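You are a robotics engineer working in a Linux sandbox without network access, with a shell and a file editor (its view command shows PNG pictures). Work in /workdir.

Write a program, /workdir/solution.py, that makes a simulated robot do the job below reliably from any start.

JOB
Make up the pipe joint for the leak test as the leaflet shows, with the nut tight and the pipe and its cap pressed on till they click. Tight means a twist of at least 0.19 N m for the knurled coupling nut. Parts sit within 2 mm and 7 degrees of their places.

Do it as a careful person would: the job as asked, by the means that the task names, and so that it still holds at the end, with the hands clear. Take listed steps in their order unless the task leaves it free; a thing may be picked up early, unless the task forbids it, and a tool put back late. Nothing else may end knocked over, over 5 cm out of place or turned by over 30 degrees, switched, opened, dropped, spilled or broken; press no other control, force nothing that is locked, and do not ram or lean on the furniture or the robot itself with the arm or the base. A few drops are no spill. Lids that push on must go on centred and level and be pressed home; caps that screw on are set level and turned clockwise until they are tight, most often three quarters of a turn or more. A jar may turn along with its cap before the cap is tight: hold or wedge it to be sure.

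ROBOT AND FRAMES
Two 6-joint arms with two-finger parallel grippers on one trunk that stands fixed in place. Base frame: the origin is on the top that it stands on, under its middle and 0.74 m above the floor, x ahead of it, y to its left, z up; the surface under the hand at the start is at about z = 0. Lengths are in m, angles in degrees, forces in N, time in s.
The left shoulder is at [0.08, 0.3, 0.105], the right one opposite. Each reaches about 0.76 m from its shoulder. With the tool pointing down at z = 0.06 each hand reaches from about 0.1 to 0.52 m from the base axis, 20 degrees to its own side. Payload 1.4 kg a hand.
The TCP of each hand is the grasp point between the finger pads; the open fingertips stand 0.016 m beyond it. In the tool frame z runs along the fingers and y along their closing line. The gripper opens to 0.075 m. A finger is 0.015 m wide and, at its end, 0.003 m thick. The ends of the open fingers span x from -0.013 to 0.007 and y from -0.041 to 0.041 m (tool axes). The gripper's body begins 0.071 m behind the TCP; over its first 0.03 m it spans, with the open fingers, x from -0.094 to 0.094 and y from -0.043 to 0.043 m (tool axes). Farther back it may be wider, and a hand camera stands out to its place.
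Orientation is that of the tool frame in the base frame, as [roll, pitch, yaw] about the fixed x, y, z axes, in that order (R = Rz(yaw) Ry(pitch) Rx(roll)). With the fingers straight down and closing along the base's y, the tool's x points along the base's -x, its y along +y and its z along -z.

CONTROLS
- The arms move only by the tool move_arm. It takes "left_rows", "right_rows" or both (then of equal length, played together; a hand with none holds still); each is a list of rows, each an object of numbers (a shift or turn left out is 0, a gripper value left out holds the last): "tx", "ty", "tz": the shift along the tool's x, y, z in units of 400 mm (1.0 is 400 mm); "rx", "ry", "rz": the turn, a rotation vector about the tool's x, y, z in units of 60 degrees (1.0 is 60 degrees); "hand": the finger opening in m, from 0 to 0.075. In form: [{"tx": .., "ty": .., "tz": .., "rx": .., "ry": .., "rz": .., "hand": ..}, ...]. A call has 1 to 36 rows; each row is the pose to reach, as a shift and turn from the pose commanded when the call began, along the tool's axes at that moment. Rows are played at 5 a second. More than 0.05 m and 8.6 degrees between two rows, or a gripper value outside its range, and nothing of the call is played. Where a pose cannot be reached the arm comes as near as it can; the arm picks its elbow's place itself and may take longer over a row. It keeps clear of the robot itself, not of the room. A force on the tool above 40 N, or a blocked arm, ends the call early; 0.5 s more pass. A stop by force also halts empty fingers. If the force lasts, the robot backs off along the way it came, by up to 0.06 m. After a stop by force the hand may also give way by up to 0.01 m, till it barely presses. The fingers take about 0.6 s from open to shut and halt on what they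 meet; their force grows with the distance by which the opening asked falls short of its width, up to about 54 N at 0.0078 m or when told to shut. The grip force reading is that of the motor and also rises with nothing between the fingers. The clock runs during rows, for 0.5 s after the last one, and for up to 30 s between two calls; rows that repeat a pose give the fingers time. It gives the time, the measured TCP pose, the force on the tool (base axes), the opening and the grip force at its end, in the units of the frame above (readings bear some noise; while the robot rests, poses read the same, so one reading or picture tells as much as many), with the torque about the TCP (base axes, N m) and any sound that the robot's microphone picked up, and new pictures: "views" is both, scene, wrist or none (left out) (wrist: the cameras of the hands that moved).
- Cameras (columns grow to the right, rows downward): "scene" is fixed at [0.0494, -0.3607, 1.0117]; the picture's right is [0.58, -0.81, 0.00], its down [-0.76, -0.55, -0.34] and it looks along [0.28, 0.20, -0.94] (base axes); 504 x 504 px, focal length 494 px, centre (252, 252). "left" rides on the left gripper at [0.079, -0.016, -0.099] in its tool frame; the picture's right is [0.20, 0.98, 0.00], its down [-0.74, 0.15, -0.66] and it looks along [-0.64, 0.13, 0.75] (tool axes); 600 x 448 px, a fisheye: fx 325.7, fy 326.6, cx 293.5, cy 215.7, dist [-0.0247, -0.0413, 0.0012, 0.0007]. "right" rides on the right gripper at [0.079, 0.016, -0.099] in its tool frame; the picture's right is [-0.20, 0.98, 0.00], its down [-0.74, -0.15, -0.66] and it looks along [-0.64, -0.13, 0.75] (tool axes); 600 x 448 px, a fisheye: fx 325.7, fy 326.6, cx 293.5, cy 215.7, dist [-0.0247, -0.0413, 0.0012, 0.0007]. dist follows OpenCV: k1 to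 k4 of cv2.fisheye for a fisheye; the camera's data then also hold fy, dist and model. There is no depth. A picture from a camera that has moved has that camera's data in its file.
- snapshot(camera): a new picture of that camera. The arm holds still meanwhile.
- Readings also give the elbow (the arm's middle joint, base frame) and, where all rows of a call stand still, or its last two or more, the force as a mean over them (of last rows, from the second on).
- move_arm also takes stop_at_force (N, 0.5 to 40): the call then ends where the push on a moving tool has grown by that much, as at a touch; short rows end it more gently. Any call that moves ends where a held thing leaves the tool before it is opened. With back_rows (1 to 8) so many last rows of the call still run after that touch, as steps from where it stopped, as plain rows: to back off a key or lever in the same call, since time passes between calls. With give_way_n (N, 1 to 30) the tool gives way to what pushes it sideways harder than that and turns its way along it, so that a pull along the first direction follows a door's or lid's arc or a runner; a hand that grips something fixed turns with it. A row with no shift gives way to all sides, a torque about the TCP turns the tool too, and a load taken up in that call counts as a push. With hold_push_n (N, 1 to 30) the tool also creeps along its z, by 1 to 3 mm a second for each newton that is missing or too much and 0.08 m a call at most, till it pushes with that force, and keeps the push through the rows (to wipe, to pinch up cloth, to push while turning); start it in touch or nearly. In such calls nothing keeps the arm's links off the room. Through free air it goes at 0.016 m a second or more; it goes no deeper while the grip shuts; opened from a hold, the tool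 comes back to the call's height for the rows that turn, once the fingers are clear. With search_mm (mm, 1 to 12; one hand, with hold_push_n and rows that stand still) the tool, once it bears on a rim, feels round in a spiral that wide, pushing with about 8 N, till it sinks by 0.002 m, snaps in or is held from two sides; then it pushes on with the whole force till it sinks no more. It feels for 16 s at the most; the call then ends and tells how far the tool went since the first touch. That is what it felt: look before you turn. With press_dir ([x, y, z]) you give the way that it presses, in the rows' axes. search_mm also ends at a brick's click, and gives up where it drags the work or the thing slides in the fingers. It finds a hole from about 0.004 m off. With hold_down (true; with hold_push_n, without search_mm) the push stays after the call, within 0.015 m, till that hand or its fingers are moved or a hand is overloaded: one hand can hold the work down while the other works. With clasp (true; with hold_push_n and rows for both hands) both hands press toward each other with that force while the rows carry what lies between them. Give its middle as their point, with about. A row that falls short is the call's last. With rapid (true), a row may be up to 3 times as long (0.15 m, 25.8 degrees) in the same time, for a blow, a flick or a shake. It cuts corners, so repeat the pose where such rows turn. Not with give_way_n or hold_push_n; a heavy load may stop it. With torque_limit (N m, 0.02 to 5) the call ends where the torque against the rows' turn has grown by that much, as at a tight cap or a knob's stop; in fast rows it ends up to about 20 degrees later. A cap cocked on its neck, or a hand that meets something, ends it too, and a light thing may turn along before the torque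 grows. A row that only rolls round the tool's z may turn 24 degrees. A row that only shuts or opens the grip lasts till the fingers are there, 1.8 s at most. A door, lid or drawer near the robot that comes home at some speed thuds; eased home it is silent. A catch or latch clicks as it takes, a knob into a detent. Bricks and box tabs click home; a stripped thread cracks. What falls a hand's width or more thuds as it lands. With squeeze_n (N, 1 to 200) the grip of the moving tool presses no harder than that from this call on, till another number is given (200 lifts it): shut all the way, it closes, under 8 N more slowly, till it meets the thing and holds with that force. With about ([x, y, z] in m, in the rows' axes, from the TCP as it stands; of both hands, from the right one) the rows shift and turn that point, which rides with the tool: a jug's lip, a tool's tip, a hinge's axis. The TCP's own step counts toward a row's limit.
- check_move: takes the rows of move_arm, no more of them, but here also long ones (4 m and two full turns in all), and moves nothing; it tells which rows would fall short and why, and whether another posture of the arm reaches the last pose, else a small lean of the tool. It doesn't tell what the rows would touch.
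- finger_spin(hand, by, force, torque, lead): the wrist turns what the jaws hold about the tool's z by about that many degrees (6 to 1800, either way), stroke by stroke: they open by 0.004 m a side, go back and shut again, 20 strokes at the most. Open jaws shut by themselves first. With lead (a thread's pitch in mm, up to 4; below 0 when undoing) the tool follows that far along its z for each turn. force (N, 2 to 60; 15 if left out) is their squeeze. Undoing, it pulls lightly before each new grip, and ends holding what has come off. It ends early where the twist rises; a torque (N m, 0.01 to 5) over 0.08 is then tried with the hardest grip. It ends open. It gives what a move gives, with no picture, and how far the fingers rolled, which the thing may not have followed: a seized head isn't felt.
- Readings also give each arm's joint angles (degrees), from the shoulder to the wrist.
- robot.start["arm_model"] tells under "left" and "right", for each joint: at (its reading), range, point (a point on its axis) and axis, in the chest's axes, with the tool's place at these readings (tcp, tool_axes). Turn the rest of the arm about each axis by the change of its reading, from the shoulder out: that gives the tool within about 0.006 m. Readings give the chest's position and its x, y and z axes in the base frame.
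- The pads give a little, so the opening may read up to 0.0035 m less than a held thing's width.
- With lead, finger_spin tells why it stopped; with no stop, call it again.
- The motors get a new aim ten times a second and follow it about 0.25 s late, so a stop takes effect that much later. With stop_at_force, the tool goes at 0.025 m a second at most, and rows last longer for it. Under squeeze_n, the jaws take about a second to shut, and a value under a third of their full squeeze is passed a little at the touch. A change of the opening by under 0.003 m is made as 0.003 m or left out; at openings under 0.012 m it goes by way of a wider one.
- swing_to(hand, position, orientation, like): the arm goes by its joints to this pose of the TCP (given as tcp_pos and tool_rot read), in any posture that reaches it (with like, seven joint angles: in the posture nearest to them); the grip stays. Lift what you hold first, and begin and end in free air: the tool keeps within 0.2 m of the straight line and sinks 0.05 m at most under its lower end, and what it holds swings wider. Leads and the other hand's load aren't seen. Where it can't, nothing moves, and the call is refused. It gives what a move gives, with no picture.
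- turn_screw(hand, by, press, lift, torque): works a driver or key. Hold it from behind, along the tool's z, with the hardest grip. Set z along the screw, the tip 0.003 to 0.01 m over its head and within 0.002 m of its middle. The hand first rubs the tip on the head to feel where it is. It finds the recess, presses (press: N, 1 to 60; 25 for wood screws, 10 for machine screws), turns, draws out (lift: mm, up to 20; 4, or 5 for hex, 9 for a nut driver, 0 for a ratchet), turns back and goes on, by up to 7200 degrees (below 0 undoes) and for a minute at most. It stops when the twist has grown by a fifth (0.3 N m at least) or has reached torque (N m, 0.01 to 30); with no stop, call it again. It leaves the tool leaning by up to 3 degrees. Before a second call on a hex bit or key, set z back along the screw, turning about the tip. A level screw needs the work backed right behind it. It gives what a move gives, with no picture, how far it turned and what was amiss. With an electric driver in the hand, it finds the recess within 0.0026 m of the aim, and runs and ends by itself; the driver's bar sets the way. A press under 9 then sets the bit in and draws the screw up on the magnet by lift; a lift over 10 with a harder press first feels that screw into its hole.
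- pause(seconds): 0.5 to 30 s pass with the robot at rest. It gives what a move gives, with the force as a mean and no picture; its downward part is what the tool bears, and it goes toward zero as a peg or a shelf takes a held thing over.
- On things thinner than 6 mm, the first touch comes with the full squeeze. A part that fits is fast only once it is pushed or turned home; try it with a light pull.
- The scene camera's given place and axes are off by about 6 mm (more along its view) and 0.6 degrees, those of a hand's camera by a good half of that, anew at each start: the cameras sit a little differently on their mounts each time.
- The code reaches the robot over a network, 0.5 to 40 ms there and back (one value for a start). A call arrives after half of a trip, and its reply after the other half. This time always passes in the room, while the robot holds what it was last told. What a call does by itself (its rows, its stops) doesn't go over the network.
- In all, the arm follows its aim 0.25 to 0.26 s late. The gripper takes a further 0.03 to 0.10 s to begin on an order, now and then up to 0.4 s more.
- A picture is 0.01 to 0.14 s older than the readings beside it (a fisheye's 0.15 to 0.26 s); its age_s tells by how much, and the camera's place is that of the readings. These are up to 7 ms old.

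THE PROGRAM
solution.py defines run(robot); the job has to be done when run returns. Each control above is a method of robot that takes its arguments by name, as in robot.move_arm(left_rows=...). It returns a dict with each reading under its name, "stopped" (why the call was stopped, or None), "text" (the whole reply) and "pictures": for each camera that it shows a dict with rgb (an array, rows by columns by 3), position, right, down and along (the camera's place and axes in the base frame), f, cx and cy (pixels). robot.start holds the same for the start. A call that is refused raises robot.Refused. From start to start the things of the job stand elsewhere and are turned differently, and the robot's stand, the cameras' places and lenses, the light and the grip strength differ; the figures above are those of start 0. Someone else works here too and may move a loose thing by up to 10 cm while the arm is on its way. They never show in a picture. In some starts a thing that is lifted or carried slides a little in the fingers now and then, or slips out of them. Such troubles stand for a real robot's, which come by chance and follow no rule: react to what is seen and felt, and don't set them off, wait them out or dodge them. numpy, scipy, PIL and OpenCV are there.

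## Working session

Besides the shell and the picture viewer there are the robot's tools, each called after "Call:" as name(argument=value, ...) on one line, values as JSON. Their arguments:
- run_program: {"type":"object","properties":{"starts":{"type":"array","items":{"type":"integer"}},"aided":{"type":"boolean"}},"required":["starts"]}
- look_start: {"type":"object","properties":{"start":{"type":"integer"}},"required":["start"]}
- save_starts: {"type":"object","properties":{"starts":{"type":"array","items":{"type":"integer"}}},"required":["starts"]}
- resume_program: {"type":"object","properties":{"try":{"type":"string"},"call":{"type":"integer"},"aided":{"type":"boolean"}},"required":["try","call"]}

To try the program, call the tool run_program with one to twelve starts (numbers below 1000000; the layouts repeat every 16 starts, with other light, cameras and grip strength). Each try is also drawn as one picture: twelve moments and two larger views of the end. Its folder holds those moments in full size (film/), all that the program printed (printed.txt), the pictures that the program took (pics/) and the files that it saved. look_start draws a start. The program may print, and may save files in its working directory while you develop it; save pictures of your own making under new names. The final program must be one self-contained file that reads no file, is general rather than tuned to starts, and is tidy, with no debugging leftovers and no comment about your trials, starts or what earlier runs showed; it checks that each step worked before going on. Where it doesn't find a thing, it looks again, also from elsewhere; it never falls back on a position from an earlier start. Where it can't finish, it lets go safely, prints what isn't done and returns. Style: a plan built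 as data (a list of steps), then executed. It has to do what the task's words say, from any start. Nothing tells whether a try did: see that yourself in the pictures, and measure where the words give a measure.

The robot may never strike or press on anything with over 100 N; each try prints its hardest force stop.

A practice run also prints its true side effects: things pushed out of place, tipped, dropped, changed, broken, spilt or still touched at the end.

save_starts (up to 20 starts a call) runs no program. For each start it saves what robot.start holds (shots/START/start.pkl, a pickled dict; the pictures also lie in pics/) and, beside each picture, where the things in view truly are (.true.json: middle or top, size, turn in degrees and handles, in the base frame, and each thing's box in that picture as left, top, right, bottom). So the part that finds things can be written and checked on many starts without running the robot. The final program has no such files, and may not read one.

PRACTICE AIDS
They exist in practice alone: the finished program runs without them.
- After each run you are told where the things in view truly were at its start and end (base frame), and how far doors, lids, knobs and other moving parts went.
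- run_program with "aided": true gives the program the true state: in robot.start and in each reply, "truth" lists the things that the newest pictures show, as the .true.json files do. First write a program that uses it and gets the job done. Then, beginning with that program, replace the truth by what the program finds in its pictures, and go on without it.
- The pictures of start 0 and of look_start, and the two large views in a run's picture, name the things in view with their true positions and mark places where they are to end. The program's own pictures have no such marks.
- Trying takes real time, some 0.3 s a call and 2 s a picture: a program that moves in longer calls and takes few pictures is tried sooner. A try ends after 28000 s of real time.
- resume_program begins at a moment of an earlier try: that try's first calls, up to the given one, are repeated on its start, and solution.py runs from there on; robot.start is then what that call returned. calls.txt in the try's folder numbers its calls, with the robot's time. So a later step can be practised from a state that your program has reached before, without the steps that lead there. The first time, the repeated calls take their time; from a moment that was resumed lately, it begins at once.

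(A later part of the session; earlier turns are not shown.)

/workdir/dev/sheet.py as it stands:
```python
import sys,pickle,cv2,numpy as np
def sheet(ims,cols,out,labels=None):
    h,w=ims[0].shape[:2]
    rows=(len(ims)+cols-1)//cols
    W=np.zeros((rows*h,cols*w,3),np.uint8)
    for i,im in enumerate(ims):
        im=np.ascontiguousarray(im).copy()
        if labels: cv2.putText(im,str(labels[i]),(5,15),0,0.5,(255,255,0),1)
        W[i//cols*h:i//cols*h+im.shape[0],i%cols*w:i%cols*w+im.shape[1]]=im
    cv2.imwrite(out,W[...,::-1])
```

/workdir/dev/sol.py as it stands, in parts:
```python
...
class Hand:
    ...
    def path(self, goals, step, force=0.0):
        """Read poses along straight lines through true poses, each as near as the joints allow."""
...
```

Call:
run_program(starts=[97,98,99,100,101])

```text
start 97: the program ran to its end; ended at 785 s after 528 calls; force stops 0; side effects: none; picture: runs/078_start97/film.png
truly, at the start (base frame, m): fitting stand middle [0.38, -0.2, 0.043], turned -90.0 degrees; rubber seal middle [0.35, 0.04, 0.023], turned -90.0 degrees; thrust ring middle [0.35, 0.12, 0.022], turned -90.0 degrees; grip ring middle [0.44, 0.04, 0.023], turned -90.0 degrees; pipe liner middle [0.407, 0.112, 0.022], turned -146.0 degrees; marked pipe middle [0.424, -0.535, 0.068], turned -95.0 degrees; knurled coupling nut middle [0.342, -0.452, 0.029], turned -95.0 degrees; push-on cap middle [0.345, -0.526, 0.031], turned 75.0 degrees; coupling board middle [0.378, -0.491, 0.014], turned -95.0 degrees; ring board middle [0.395, 0.08, 0.012], turned -90.0 degrees
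truly, at the end (base frame, m): fitting stand middle [0.38, -0.2, 0.043], turned -90.0 degrees; rubber seal middle [0.367, -0.2, 0.073], turned -125.0 degrees; thrust ring middle [0.367, -0.2, 0.081], turned -127.0 degrees; grip ring middle [0.367, -0.2, 0.094], turned -115.0 degrees; pipe liner middle [0.367, -0.2, 0.15], turned 177.0 degrees; marked pipe middle [0.367, -0.2, 0.1], turned -45.0 degrees; knurled coupling nut middle [0.367, -0.2, 0.088], turned -47.0 degrees; push-on cap middle [0.367, -0.2, 0.161], turned 132.0 degrees; ring board middle [0.395, 0.08, 0.012], turned -90.0 degrees; coupling board middle [0.379, -0.491, 0.014], turned -95.0 degrees; pipe joint leaflet middle [0.614, -0.18, 0.133], turned -89.0 degrees
The joint is made up: pipe and cap have clicked, and the nut is tight.

start 98: the program ran to its end; ended at 980 s after 643 calls; force stops 0; side effects: none; picture: runs/078_start98/film.png
truly, at the start (base frame, m): fitting stand middle [0.38, -0.2, 0.043], turned -90.0 degrees; rubber seal middle [0.35, 0.04, 0.023], turned -90.0 degrees; thrust ring middle [0.35, 0.12, 0.022], turned -90.0 degrees; grip ring middle [0.44, 0.04, 0.023], turned -90.0 degrees; pipe liner middle [0.402, 0.117, 0.022], turned -114.0 degrees; marked pipe middle [0.449, -0.509, 0.068], turned -89.0 degrees; knurled coupling nut middle [0.358, -0.436, 0.029], turned -89.0 degrees; push-on cap middle [0.37, -0.517, 0.031], turned 31.0 degrees; coupling board middle [0.399, -0.47, 0.014], turned -89.0 degrees; ring board middle [0.395, 0.08, 0.012], turned -90.0 degrees
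truly, at the end (base frame, m): fitting stand middle [0.38, -0.2, 0.043], turned -90.0 degrees; rubber seal middle [0.367, -0.2, 0.073], turned -117.0 degrees; thrust ring middle [0.367, -0.2, 0.081], turned -114.0 degrees; grip ring middle [0.367, -0.2, 0.093], turned -115.0 degrees; pipe liner middle [0.367, -0.2, 0.15], turned 177.0 degrees; marked pipe middle [0.367, -0.2, 0.1], turned -42.0 degrees; knurled coupling nut middle [0.367, -0.2, 0.088], turned -46.0 degrees; push-on cap middle [0.367, -0.2, 0.161], turned 84.0 degrees; ring board middle [0.395, 0.08, 0.012], turned -90.0 degrees; coupling board middle [0.399, -0.47, 0.014], turned -89.0 degrees; pipe joint leaflet middle [0.626, -0.212, 0.133], turned -91.0 degrees
The joint is made up: pipe and cap have clicked, and the nut is tight.

start 99: the program ran to its end; ended at 823 s after 557 calls; force stops 0; side effects: none; picture: runs/078_start99/film.png
truly, at the start (base frame, m): fitting stand middle [0.28, -0.2, 0.043], turned -90.0 degrees; rubber seal middle [0.25, 0.04, 0.023], turned -90.0 degrees; thrust ring middle [0.25, 0.12, 0.022], turned -90.0 degrees; grip ring middle [0.34, 0.04, 0.023], turned -90.0 degrees; pipe liner middle [0.302, 0.126, 0.022], turned -116.0 degrees; marked pipe middle [0.337, -0.523, 0.068], turned -100.0 degrees; knurled coupling nut middle [0.281, -0.529, 0.029], turned -103.0 degrees; push-on cap middle [0.352, -0.444, 0.031], turned -100.0 degrees; coupling board middle [0.295, -0.474, 0.014], turned -100.0 degrees; ring board middle [0.295, 0.08, 0.012], turned -90.0 degrees
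truly, at the end (base frame, m): fitting stand middle [0.28, -0.2, 0.043], turned -90.0 degrees; thrust ring middle [0.267, -0.199, 0.081], turned -113.0 degrees; grip ring middle [0.267, -0.199, 0.093], turned -113.0 degrees; pipe liner middle [0.266, -0.2, 0.15], turned -173.0 degrees; marked pipe middle [0.267, -0.2, 0.1], turned -32.0 degrees; knurled coupling nut middle [0.267, -0.2, 0.088], turned -30.0 degrees; push-on cap middle [0.267, -0.2, 0.161], turned -47.0 degrees; coupling board middle [0.295, -0.474, 0.014], turned -100.0 degrees; ring board middle [0.295, 0.08, 0.012], turned -90.0 degrees; pipe joint leaflet middle [0.529, -0.193, 0.133], turned -88.0 degrees
The joint is made up: pipe and cap have clicked, and the nut is tight.

start 100: the program ran to its end; ended at 1001 s after 626 calls; force stops 0; side effects: none; picture: runs/078_start100/film.png
truly, at the start (base frame, m): fitting stand middle [0.38, -0.2, 0.043], turned -90.0 degrees; rubber seal middle [0.35, 0.04, 0.023], turned -90.0 degrees; thrust ring middle [0.35, 0.12, 0.022], turned -90.0 degrees; grip ring middle [0.44, 0.04, 0.023], turned -90.0 degrees; pipe liner middle [0.399, 0.136, 0.022], turned 95.0 degrees; marked pipe middle [0.443, -0.52, 0.068], turned -96.0 degrees; knurled coupling nut middle [0.342, -0.499, 0.029], turned -146.0 degrees; push-on cap middle [0.44, -0.47, 0.031], turned -95.0 degrees; coupling board middle [0.397, -0.475, 0.014], turned -96.0 degrees; ring board middle [0.395, 0.08, 0.012], turned -90.0 degrees
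truly, at the end (base frame, m): fitting stand middle [0.38, -0.2, 0.043], turned -90.0 degrees; rubber seal middle [0.367, -0.2, 0.073], turned -98.0 degrees; thrust ring middle [0.367, -0.2, 0.081], turned -123.0 degrees; grip ring middle [0.367, -0.2, 0.093], turned -115.0 degrees; pipe liner middle [0.367, -0.2, 0.15], turned 61.0 degrees; marked pipe middle [0.367, -0.2, 0.1], turned -47.0 degrees; knurled coupling nut middle [0.367, -0.2, 0.088], turned -94.0 degrees; push-on cap middle [0.367, -0.2, 0.161], turned -54.0 degrees; ring board middle [0.395, 0.079, 0.012], turned -90.0 degrees; coupling board middle [0.397, -0.475, 0.014], turned -96.0 degrees; pipe joint leaflet middle [0.621, -0.15, 0.133], turned -87.0 degrees
The joint is made up: pipe and cap have clicked, and the nut is tight.

start 101: the program ran to its end; ended at 781 s after 523 calls; force stops 0; side effects: none; picture: runs/078_start101/film.png
truly, at the start (base frame, m): fitting stand middle [0.38, -0.2, 0.043], turned -90.0 degrees; rubber seal middle [0.35, 0.04, 0.023], turned -90.0 degrees; thrust ring middle [0.35, 0.12, 0.022], turned -90.0 degrees; grip ring middle [0.44, 0.04, 0.023], turned -90.0 degrees; pipe liner middle [0.41, 0.091, 0.022], turned -107.0 degrees; marked pipe middle [0.438, -0.526, 0.068], turned -87.0 degrees; knurled coupling nut middle [0.339, -0.529, 0.029], turned 148.0 degrees; push-on cap middle [0.396, -0.445, 0.031], turned -157.0 degrees; coupling board middle [0.385, -0.489, 0.014], turned -87.0 degrees; ring board middle [0.395, 0.08, 0.012], turned -90.0 degrees
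truly, at the end (base frame, m): fitting stand middle [0.38, -0.2, 0.043], turned -90.0 degrees; rubber seal middle [0.368, -0.2, 0.073], turned -124.0 degrees; thrust ring middle [0.368, -0.201, 0.081], turned -129.0 degrees; grip ring middle [0.368, -0.2, 0.093], turned -115.0 degrees; pipe liner middle [0.367, -0.2, 0.15], turned -138.0 degrees; marked pipe middle [0.367, -0.2, 0.1], turned -36.0 degrees; knurled coupling nut middle [0.367, -0.2, 0.088], turned -154.0 degrees; push-on cap middle [0.367, -0.2, 0.161], turned -116.0 degrees; ring board middle [0.395, 0.08, 0.012], turned -90.0 degrees; coupling board middle [0.385, -0.489, 0.014], turned -86.0 degrees; pipe joint leaflet middle [0.627, -0.241, 0.133], turned -91.0 degrees
The joint is made up: pipe and cap have clicked, and the nut is tight.
```

```bash
cd /workdir/runs; ls 078_start97; sed -n '300,304p' 078_start97/calls.txt | cut -c1-300; cat 078_start*/printed.txt
```

```text
calls.txt
film
film.png
pics
printed.txt
solution.py
300 430.6 s move_arm
301 431.6 s pause
302 431.6 s snapshot
303 434.1 s move_arm
304 435.1 s pause
The joint is made up: pipe and cap have clicked, and the nut is tight.
The joint is made up: pipe and cap have clicked, and the nut is tight.
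The joint is made up: pipe and cap have clicked, and the nut is tight.
The joint is made up: pipe and cap have clicked, and the nut is tight.
The joint is made up: pipe and cap have clicked, and the nut is tight.
```

Call:
run_program(starts=[102,103,104,105,106])

```text
start 102: the program ran to its end; ended at 778 s after 531 calls; force stops 0; side effects: none; picture: runs/079_start102/film.png
truly, at the start (base frame, m): fitting stand middle [0.33, -0.2, 0.043], turned -90.0 degrees; rubber seal middle [0.3, 0.04, 0.023], turned -90.0 degrees; thrust ring middle [0.3, 0.12, 0.022], turned -90.0 degrees; grip ring middle [0.39, 0.04, 0.023], turned -90.0 degrees; pipe liner middle [0.375, 0.107, 0.022], turned -166.0 degrees; marked pipe middle [0.397, -0.519, 0.068], turned -95.0 degrees; knurled coupling nut middle [0.319, -0.487, 0.029], turned -45.0 degrees; push-on cap middle [0.404, -0.439, 0.031], turned -95.0 degrees; coupling board middle [0.35, -0.475, 0.014], turned -95.0 degrees; pipe joint leaflet middle [0.584, -0.161, 0.133], turned -89.0 degrees; ring board middle [0.345, 0.08, 0.012], turned -90.0 degrees
truly, at the end (base frame, m): fitting stand middle [0.33, -0.2, 0.043], turned -90.0 degrees; rubber seal middle [0.317, -0.2, 0.073], turned -123.0 degrees; thrust ring middle [0.317, -0.199, 0.081], turned -128.0 degrees; grip ring middle [0.317, -0.2, 0.093], turned -113.0 degrees; pipe liner middle [0.316, -0.2, 0.15], turned 179.0 degrees; marked pipe middle [0.317, -0.2, 0.1], turned -42.0 degrees; knurled coupling nut middle [0.317, -0.2, 0.088], turned 10.0 degrees; push-on cap middle [0.317, -0.2, 0.161], turned -53.0 degrees; ring board middle [0.345, 0.08, 0.012], turned -90.0 degrees; coupling board middle [0.35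, -0.475, 0.014], turned -95.0 degrees; pipe joint leaflet middle [0.584, -0.161, 0.133], turned -89.0 degrees
Trouble with the step 'push the seal home with the thrust ring': the seal and the thrust ring did not go home.
The joint is made up: pipe and cap have clicked, and the nut is tight.

start 103: the program ran to its end; ended at 735 s after 497 calls; force stops 0; side effects: none; picture: runs/079_start103/film.png
truly, at the start (base frame, m): fitting stand middle [0.33, -0.2, 0.043], turned -90.0 degrees; rubber seal middle [0.3, 0.04, 0.023], turned -90.0 degrees; thrust ring middle [0.3, 0.12, 0.022], turned -90.0 degrees; grip ring middle [0.39, 0.04, 0.023], turned -90.0 degrees; pipe liner middle [0.364, 0.087, 0.022], turned -6.0 degrees; marked pipe middle [0.405, -0.516, 0.068], turned -86.0 degrees; knurled coupling nut middle [0.315, -0.521, 0.029], turned -86.0 degrees; push-on cap middle [0.399, -0.436, 0.031], turned -86.0 degrees; coupling board middle [0.352, -0.48, 0.014], turned -86.0 degrees; ring board middle [0.345, 0.08, 0.012], turned -90.0 degrees
truly, at the end (base frame, m): fitting stand middle [0.33, -0.2, 0.043], turned -90.0 degrees; rubber seal middle [0.318, -0.2, 0.073], turned -124.0 degrees; thrust ring middle [0.316, -0.2, 0.081], turned -129.0 degrees; grip ring middle [0.316, -0.2, 0.094], turned -115.0 degrees; pipe liner middle [0.317, -0.2, 0.15], turned -47.0 degrees; marked pipe middle [0.317, -0.2, 0.1], turned -31.0 degrees; knurled coupling nut middle [0.317, -0.2, 0.088], turned -23.0 degrees; push-on cap middle [0.317, -0.2, 0.161], turned -42.0 degrees; ring board middle [0.345, 0.08, 0.012], turned -90.0 degrees; coupling board middle [0.351, -0.48, 0.014], turned -86.0 degrees; pipe joint leaflet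 middle [0.567, -0.164, 0.133], turned -89.0 degrees
The joint is made up: pipe and cap have clicked, and the nut is tight.

start 104: the program ran to its end; ended at 770 s after 511 calls; force stops 0; side effects: none; picture: runs/079_start104/film.png
truly, at the start (base frame, m): fitting stand middle [0.33, -0.2, 0.043], turned -90.0 degrees; rubber seal middle [0.3, 0.04, 0.023], turned -90.0 degrees; thrust ring middle [0.3, 0.12, 0.022], turned -90.0 degrees; grip ring middle [0.39, 0.04, 0.023], turned -90.0 degrees; pipe liner middle [0.39, 0.12, 0.022], turned -90.0 degrees; marked pipe middle [0.361, -0.534, 0.068], turned -101.0 degrees; knurled coupling nut middle [0.286, -0.444, 0.029], turned -100.0 degrees; push-on cap middle [0.289, -0.514, 0.031], turned -42.0 degrees; coupling board middle [0.319, -0.485, 0.014], turned -101.0 degrees; ring board middle [0.345, 0.08, 0.012], turned -90.0 degrees
truly, at the end (base frame, m): fitting stand middle [0.33, -0.2, 0.043], turned -90.0 degrees; rubber seal middle [0.317, -0.2, 0.073], turned -124.0 degrees; thrust ring middle [0.317, -0.2, 0.081], turned -129.0 degrees; grip ring middle [0.316, -0.2, 0.093], turned -113.0 degrees; pipe liner middle [0.317, -0.2, 0.15], turned -122.0 degrees; marked pipe middle [0.317, -0.2, 0.1], turned -50.0 degrees; knurled coupling nut middle [0.317, -0.2, 0.088], turned -74.0 degrees; push-on cap middle [0.317, -0.2, 0.161], turned 23.0 degrees; coupling board middle [0.319, -0.485, 0.014], turned -100.0 degrees; ring board middle [0.345, 0.08, 0.012], turned -90.0 degrees; pipe joint leaflet middle [0.569, -0.164, 0.133], turned -91.0 degrees
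The joint is made up: pipe and cap have clicked, and the nut is tight.

start 105: the program ran to its end; ended at 883 s after 575 calls; force stops 0; side effects: none; picture: runs/079_start105/film.png
truly, at the start (base frame, m): fitting stand middle [0.38, -0.2, 0.043], turned -90.0 degrees; rubber seal middle [0.35, 0.04, 0.023], turned -90.0 degrees; thrust ring middle [0.35, 0.12, 0.022], turned -90.0 degrees; grip ring middle [0.44, 0.04, 0.023], turned -90.0 degrees; pipe liner middle [0.44, 0.12, 0.022], turned -90.0 degrees; marked pipe middle [0.444, -0.514, 0.068], turned -88.0 degrees; knurled coupling nut middle [0.433, -0.436, 0.029], turned 16.0 degrees; push-on cap middle [0.388, -0.532, 0.031], turned 94.0 degrees; coupling board middle [0.393, -0.476, 0.014], turned -88.0 degrees; ring board middle [0.395, 0.08, 0.012], turned -90.0 degrees
truly, at the end (base frame, m): fitting stand middle [0.38, -0.2, 0.043], turned -90.0 degrees; rubber seal middle [0.367, -0.2, 0.073], turned -147.0 degrees; thrust ring middle [0.366, -0.2, 0.081], turned -126.0 degrees; grip ring middle [0.366, -0.2, 0.093], turned -129.0 degrees; pipe liner middle [0.367, -0.2, 0.15], turned -121.0 degrees; marked pipe middle [0.367, -0.2, 0.1], turned -37.0 degrees; knurled coupling nut middle [0.367, -0.2, 0.088], turned 56.0 degrees; push-on cap middle [0.367, -0.2, 0.161], turned 151.0 degrees; ring board middle [0.396, 0.079, 0.012], turned -90.0 degrees; coupling board middle [0.393, -0.476, 0.014], turned -88.0 degrees; pipe joint leaflet middle [0.621, -0.234, 0.133], turned -93.0 degrees
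The joint is made up: pipe and cap have clicked, and the nut is tight.

start 106: the program ran to its end; ended at 786 s after 514 calls; force stops 0; side effects: cf thrust on the floor; picture: runs/079_start106/film.png
truly, at the start (base frame, m): fitting stand middle [0.38, -0.2, 0.043], turned -90.0 degrees; rubber seal middle [0.35, 0.04, 0.023], turned -90.0 degrees; thrust ring middle [0.387, 0.127, 0.014], turned -35.0 degrees; grip ring middle [0.44, 0.04, 0.023], turned -90.0 degrees; pipe liner middle [0.44, 0.12, 0.022], turned -90.0 degrees; marked pipe middle [0.445, -0.52, 0.068], turned -90.0 degrees; knurled coupling nut middle [0.338, -0.498, 0.029], turned -12.0 degrees; push-on cap middle [0.445, -0.44, 0.031], turned -90.0 degrees; coupling board middle [0.395, -0.48, 0.014], turned -90.0 degrees; ring board middle [0.395, 0.08, 0.012], turned -90.0 degrees
truly, at the end (base frame, m): fitting stand middle [0.38, -0.2, 0.043], turned -90.0 degrees; rubber seal middle [0.367, -0.2, 0.083], turned -123.0 degrees; thrust ring middle [-3.136, 0.173, -0.723], turned -3.0 degrees; grip ring middle [0.367, -0.2, 0.093], turned -125.0 degrees; pipe liner middle [0.367, -0.2, 0.15], turned -122.0 degrees; marked pipe middle [0.367, -0.2, 0.1], turned -34.0 degrees; knurled coupling nut middle [0.367, -0.2, 0.088], turned 45.0 degrees; push-on cap middle [0.367, -0.2, 0.161], turned -49.0 degrees; ring board middle [0.395, 0.08, 0.012], turned -90.0 degrees; coupling board middle [0.395, -0.48, 0.014], turned -90.0 degrees; pipe joint leaflet middle [0.628, -0.161, 0.133], turned -90.0 degrees
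The joint is made up: pipe and cap have clicked, and the nut is tight.
```

```bash
cd /workdir/runs; ls 079_start106/pics | tr '\n' ' ' | cut -c1-1500; cmp ../solution.py ../dev/sol78.py && echo same
```

```text
000_left.json 000_left.png 000_right.json 000_right.png 000_scene.json 000_scene.png 002_right.json 002_right.png 007_right.json 007_right.png 010_right.json 010_right.png 014_right.json 014_right.png 017_right.json 017_right.png 021_right.json 021_right.png 026_right.json 026_right.png 029_right.json 029_right.png 033_right.json 033_right.png 037_right.json 037_right.png 042_right.json 042_right.png 046_right.json 046_right.png 049_right.json 049_right.png 053_right.json 053_right.png 056_right.json 056_right.png 060_right.json 060_right.png 064_right.json 064_right.png 067_right.json 067_right.png 071_right.json 071_right.png 074_right.json 074_right.png 078_right.json 078_right.png 090_right.json 090_right.png 094_right.json 094_right.png 098_right.json 098_right.png 101_right.json 101_right.png 105_right.json 105_right.png 108_right.json 108_right.png 118_right.json 118_right.png 121_right.json 121_right.png 125_right.json 125_right.png 128_right.json 128_right.png 132_right.json 132_right.png 136_right.json 136_right.png 140_right.json 140_right.png 143_right.json 143_right.png 147_right.json 147_right.png 151_right.json 151_right.png 155_right.json 155_right.png 159_right.json 159_right.png 163_right.json 163_right.png 166_right.json 166_right.png 170_right.json 170_right.png 173_right.json 173_right.png 177_right.json 177_right.png 180_right.json 180_right.png 183_right.json 183_right.png 187_right.json 187_right.png 190_right.json 190_right.png 195_right.json 195_righ
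same
```

View /workdir/runs/079_start106/film.png

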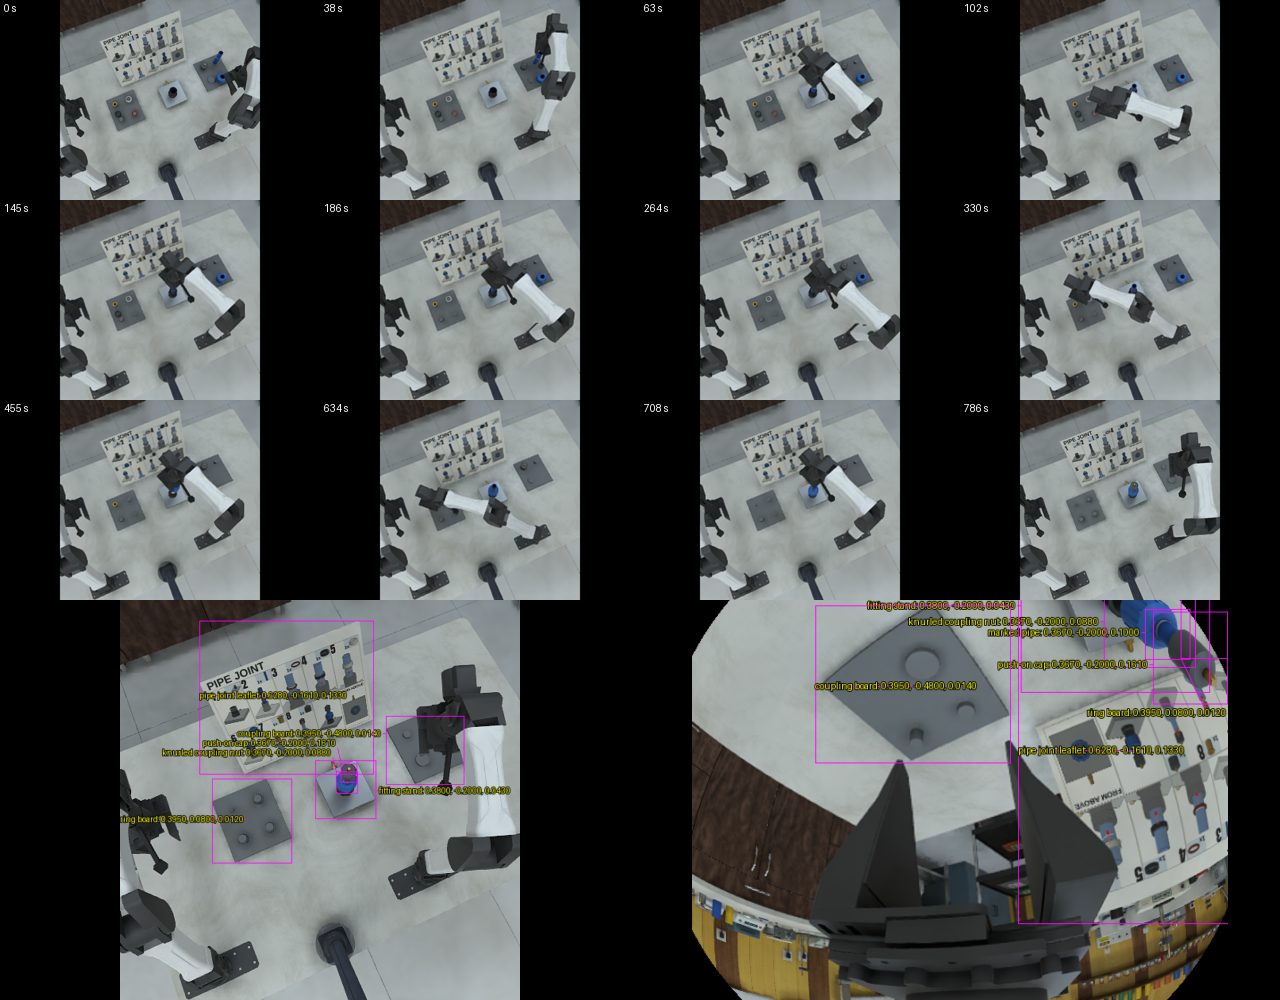

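```bash
cd /workdir/dev; cat > pw.py <<'EOF'
import sys,glob,cv2,os
from sheet import sheet
d=glob.glob('/workdir/runs/%03d_start%s'%(int(sys.argv[1].split('_')[0]),sys.argv[1].split('_')[1]))[0];a,b=map(int,sys.argv[2:4]);st=int(sys.argv[4]) if len(sys.argv)>4 else 1
fs=[f for f in sorted(glob.glob(d+'/pics/*_right.png')) if a<=int(os.path.basename(f).split('_')[0])<=b][::st]
ims=[cv2.resize((255*(cv2.imread(f)[70:270,180:380,::-1]/255.)**.7).astype('uint8'),None,fx=1.3,fy=1.3,interpolation=cv2.INTER_CUBIC) for f in fs]
sheet(ims[:30],6,'/workdir/pics/o.png',[os.path.basename(f)[:3] for f in fs[:30]])
EOF
python pw.py 79_106 140 250; sed -n '150,250p' ../runs/079_start106/calls.txt | awk '{printf "%s:%s:%s ",$1,$2,substr($4,1,1)}'
```

```text
150:213.1:m 151:214.1:p 152:214.1:s 153:216.6:m 154:217.6:p 155:217.6:s 156:221.1:m 157:222.1:p 158:222.1:s 159:225.0:m 160:226.0:p 161:226.0:s 162:233.9:m 163:237.2:m 164:238.2:p 165:238.2:s 166:244.8:m 167:245.8:p 168:245.8:s 169:249.8:m 170:250.8:p 171:250.8:s 172:254.8:m 173:255.8:p 174:255.8:s 175:263.6:m 176:265.6:m 177:266.6:p 178:266.6:s 179:268.2:m 180:271.4:m 181:272.4:p 182:272.4:s 183:274.1:m 184:277.0:m 185:278.0:p 186:278.0:s 187:282.9:m 188:283.9:p 189:283.9:s 190:287.4:m 191:288.4:p 192:288.4:s 193:291.5:m 194:292.5:p 195:293.5:p 196:293.5:s 197:296.8:m 198:297.8:p 199:297.8:s 200:301.1:m 201:302.1:p 202:303.1:p 203:303.1:s 204:306.6:m 205:307.6:p 206:307.6:s 207:311.2:m 208:312.2:p 209:312.2:s 210:317.7:m 211:318.7:p 212:318.7:s 213:320.2:m 214:321.7:m 215:325.7:m 216:326.7:p 217:326.7:s 218:329.6:m 219:330.6:p 220:331.6:p 221:331.6:s 222:335.5:m 223:336.5:p 224:336.5:s 225:338.2:m 226:342.1:m 227:343.1:p 228:343.1:s 229:347.9:m 230:348.9:p 231:348.9:s 232:353.2:m 233:354.2:p 234:354.2:s 235:357.9:m 236:358.9:p 237:358.9:s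 238:360.6:m 239:361.6:p 240:361.6:s 241:365.7:m 242:366.7:p 243:366.7:s 244:369.2:m 245:370.2:p 246:370.2:s 247:372.7:m 248:373.7:p 249:373.7:s 250:377.4:m 
```

View /workdir/pics/o.png

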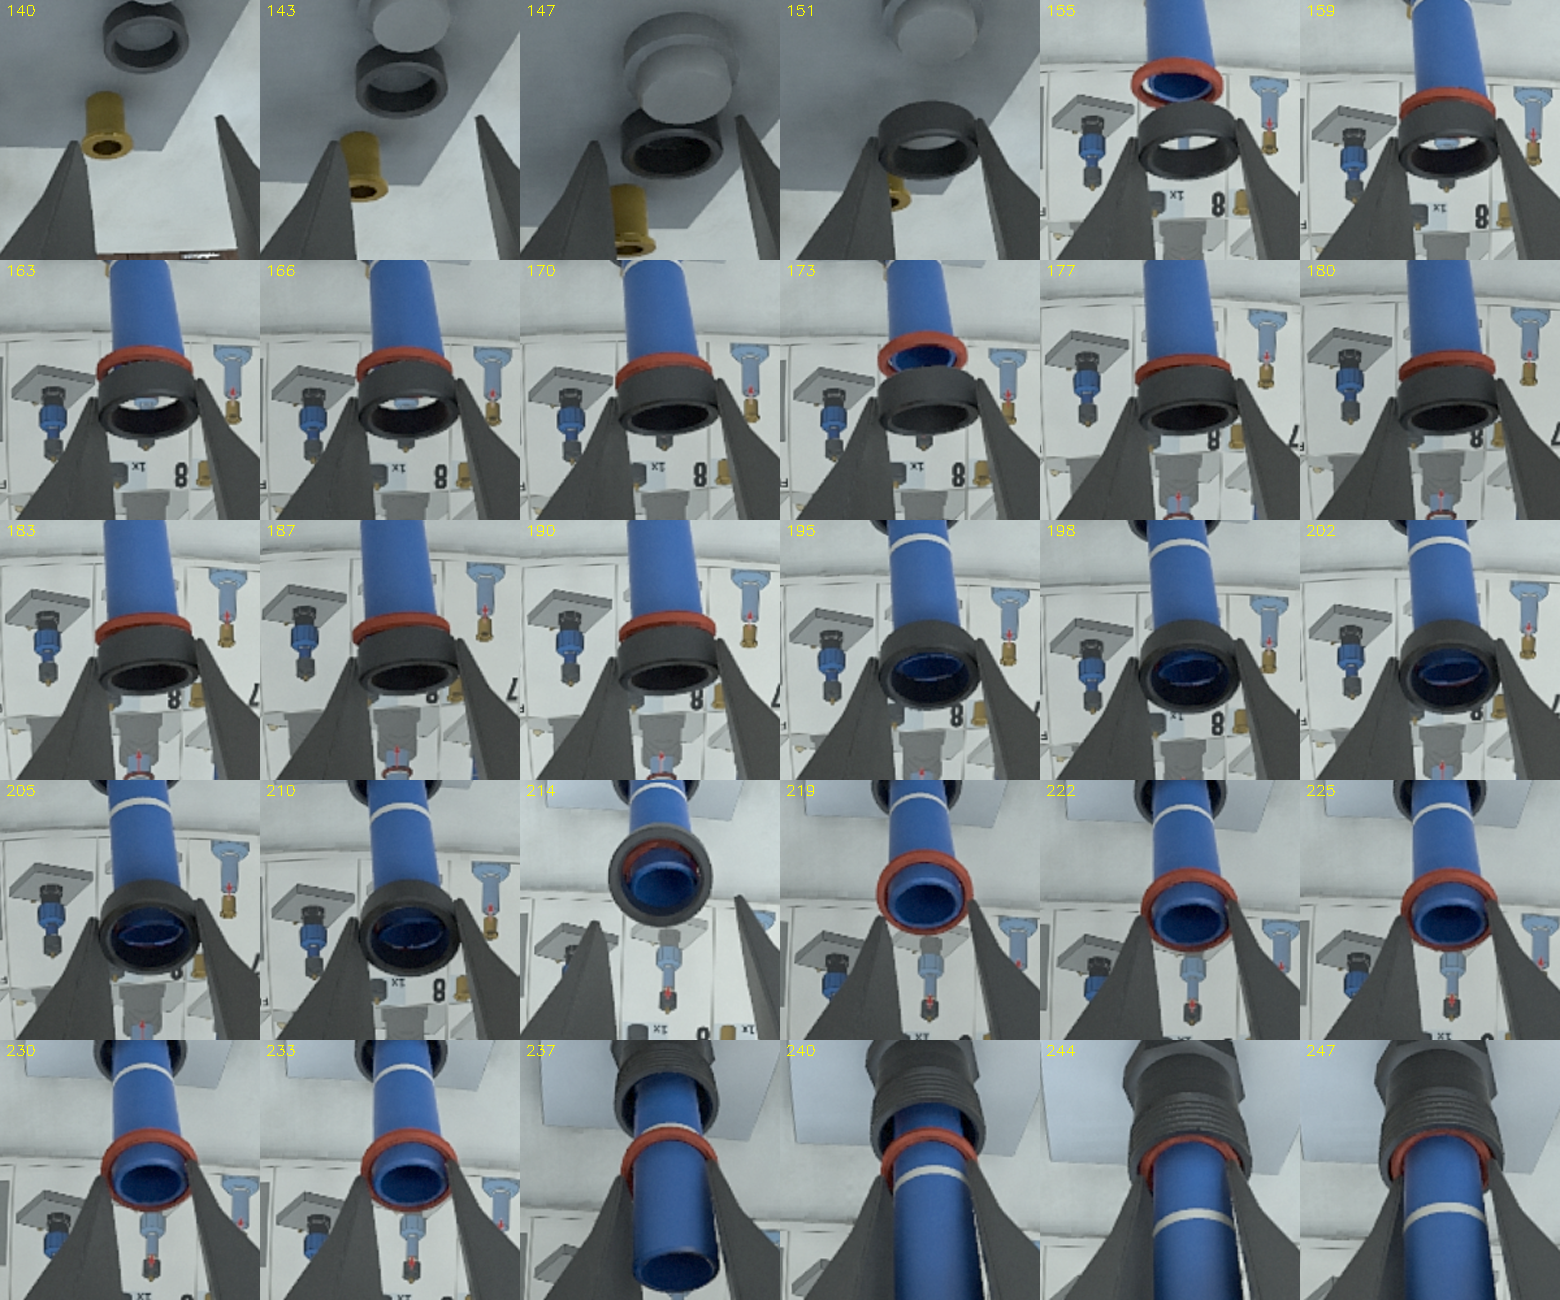

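```bash
cd /workdir/dev; for s in 73 74 75 76 77 78 79 80 81 82 83 84; do echo $s $(grep -E '^  > slide|^=====|^TROUBLE' ../runs/066_start$s/log.txt | sed -E 's/^===== ([0-9]).*/|\1/; s/^  > slide.*-> 0\.([0-9]{3}).*/\1/; s/^TROUBLE.*/T/' | tr '\n' ' '); done; python pw.py 79_103 150 260
```

```text
73 |0 |1 041 |2 |3 087 089 |4 093 |5 076 |6 |7 144 165 |8 140 |9
74 |0 |1 042 |2 |3 141 089 |4 095 |5 077 |6 |7 144 165 |8 140 |9
75 |0 |1 041 |2 |3 087 089 |4 091 |5 076 |6 |7 144 167 |8 139 |9
76 |0 |1 042 |2 |3 088 088 |4 093 |5 076 |6 |7 144 165 |8 140 |9
77 |0 |1 041 |2 |3 084 087 |4 092 |5 075 |6 |7 144 167 |8 139 |9
78 |0 |1 041 |2 |3 087 088 |4 094 |5 075 |6 |7 144 165 |8 139 |9
79 |0 |1 042 |2 |3 086 088 |4 098 |5 076 |6 |7 144 166 |8 140 |9
80 |0 |1 041 |2 |3 088 087 |4 093 |5 076 |6 |7 T |7 144 167 |8 139 |9
81 |0 |1 041 |2 |3 088 090 |4 093 |5 076 |6 |7 142 165 |8 141 |9
82 |0 |1 042 |2 |3 086 088 |4 092 |5 076 |6 |7 144 167 |8 139 |9
83 |0 |1 042 |2 |3 089 089 |4 094 |5 077 |6 |7 143 166 |8 139 |9
84 |0 |1 042 |2 |3 088 089 |4 093 |5 075 |6 |7 143 165 |8 139 |9
```

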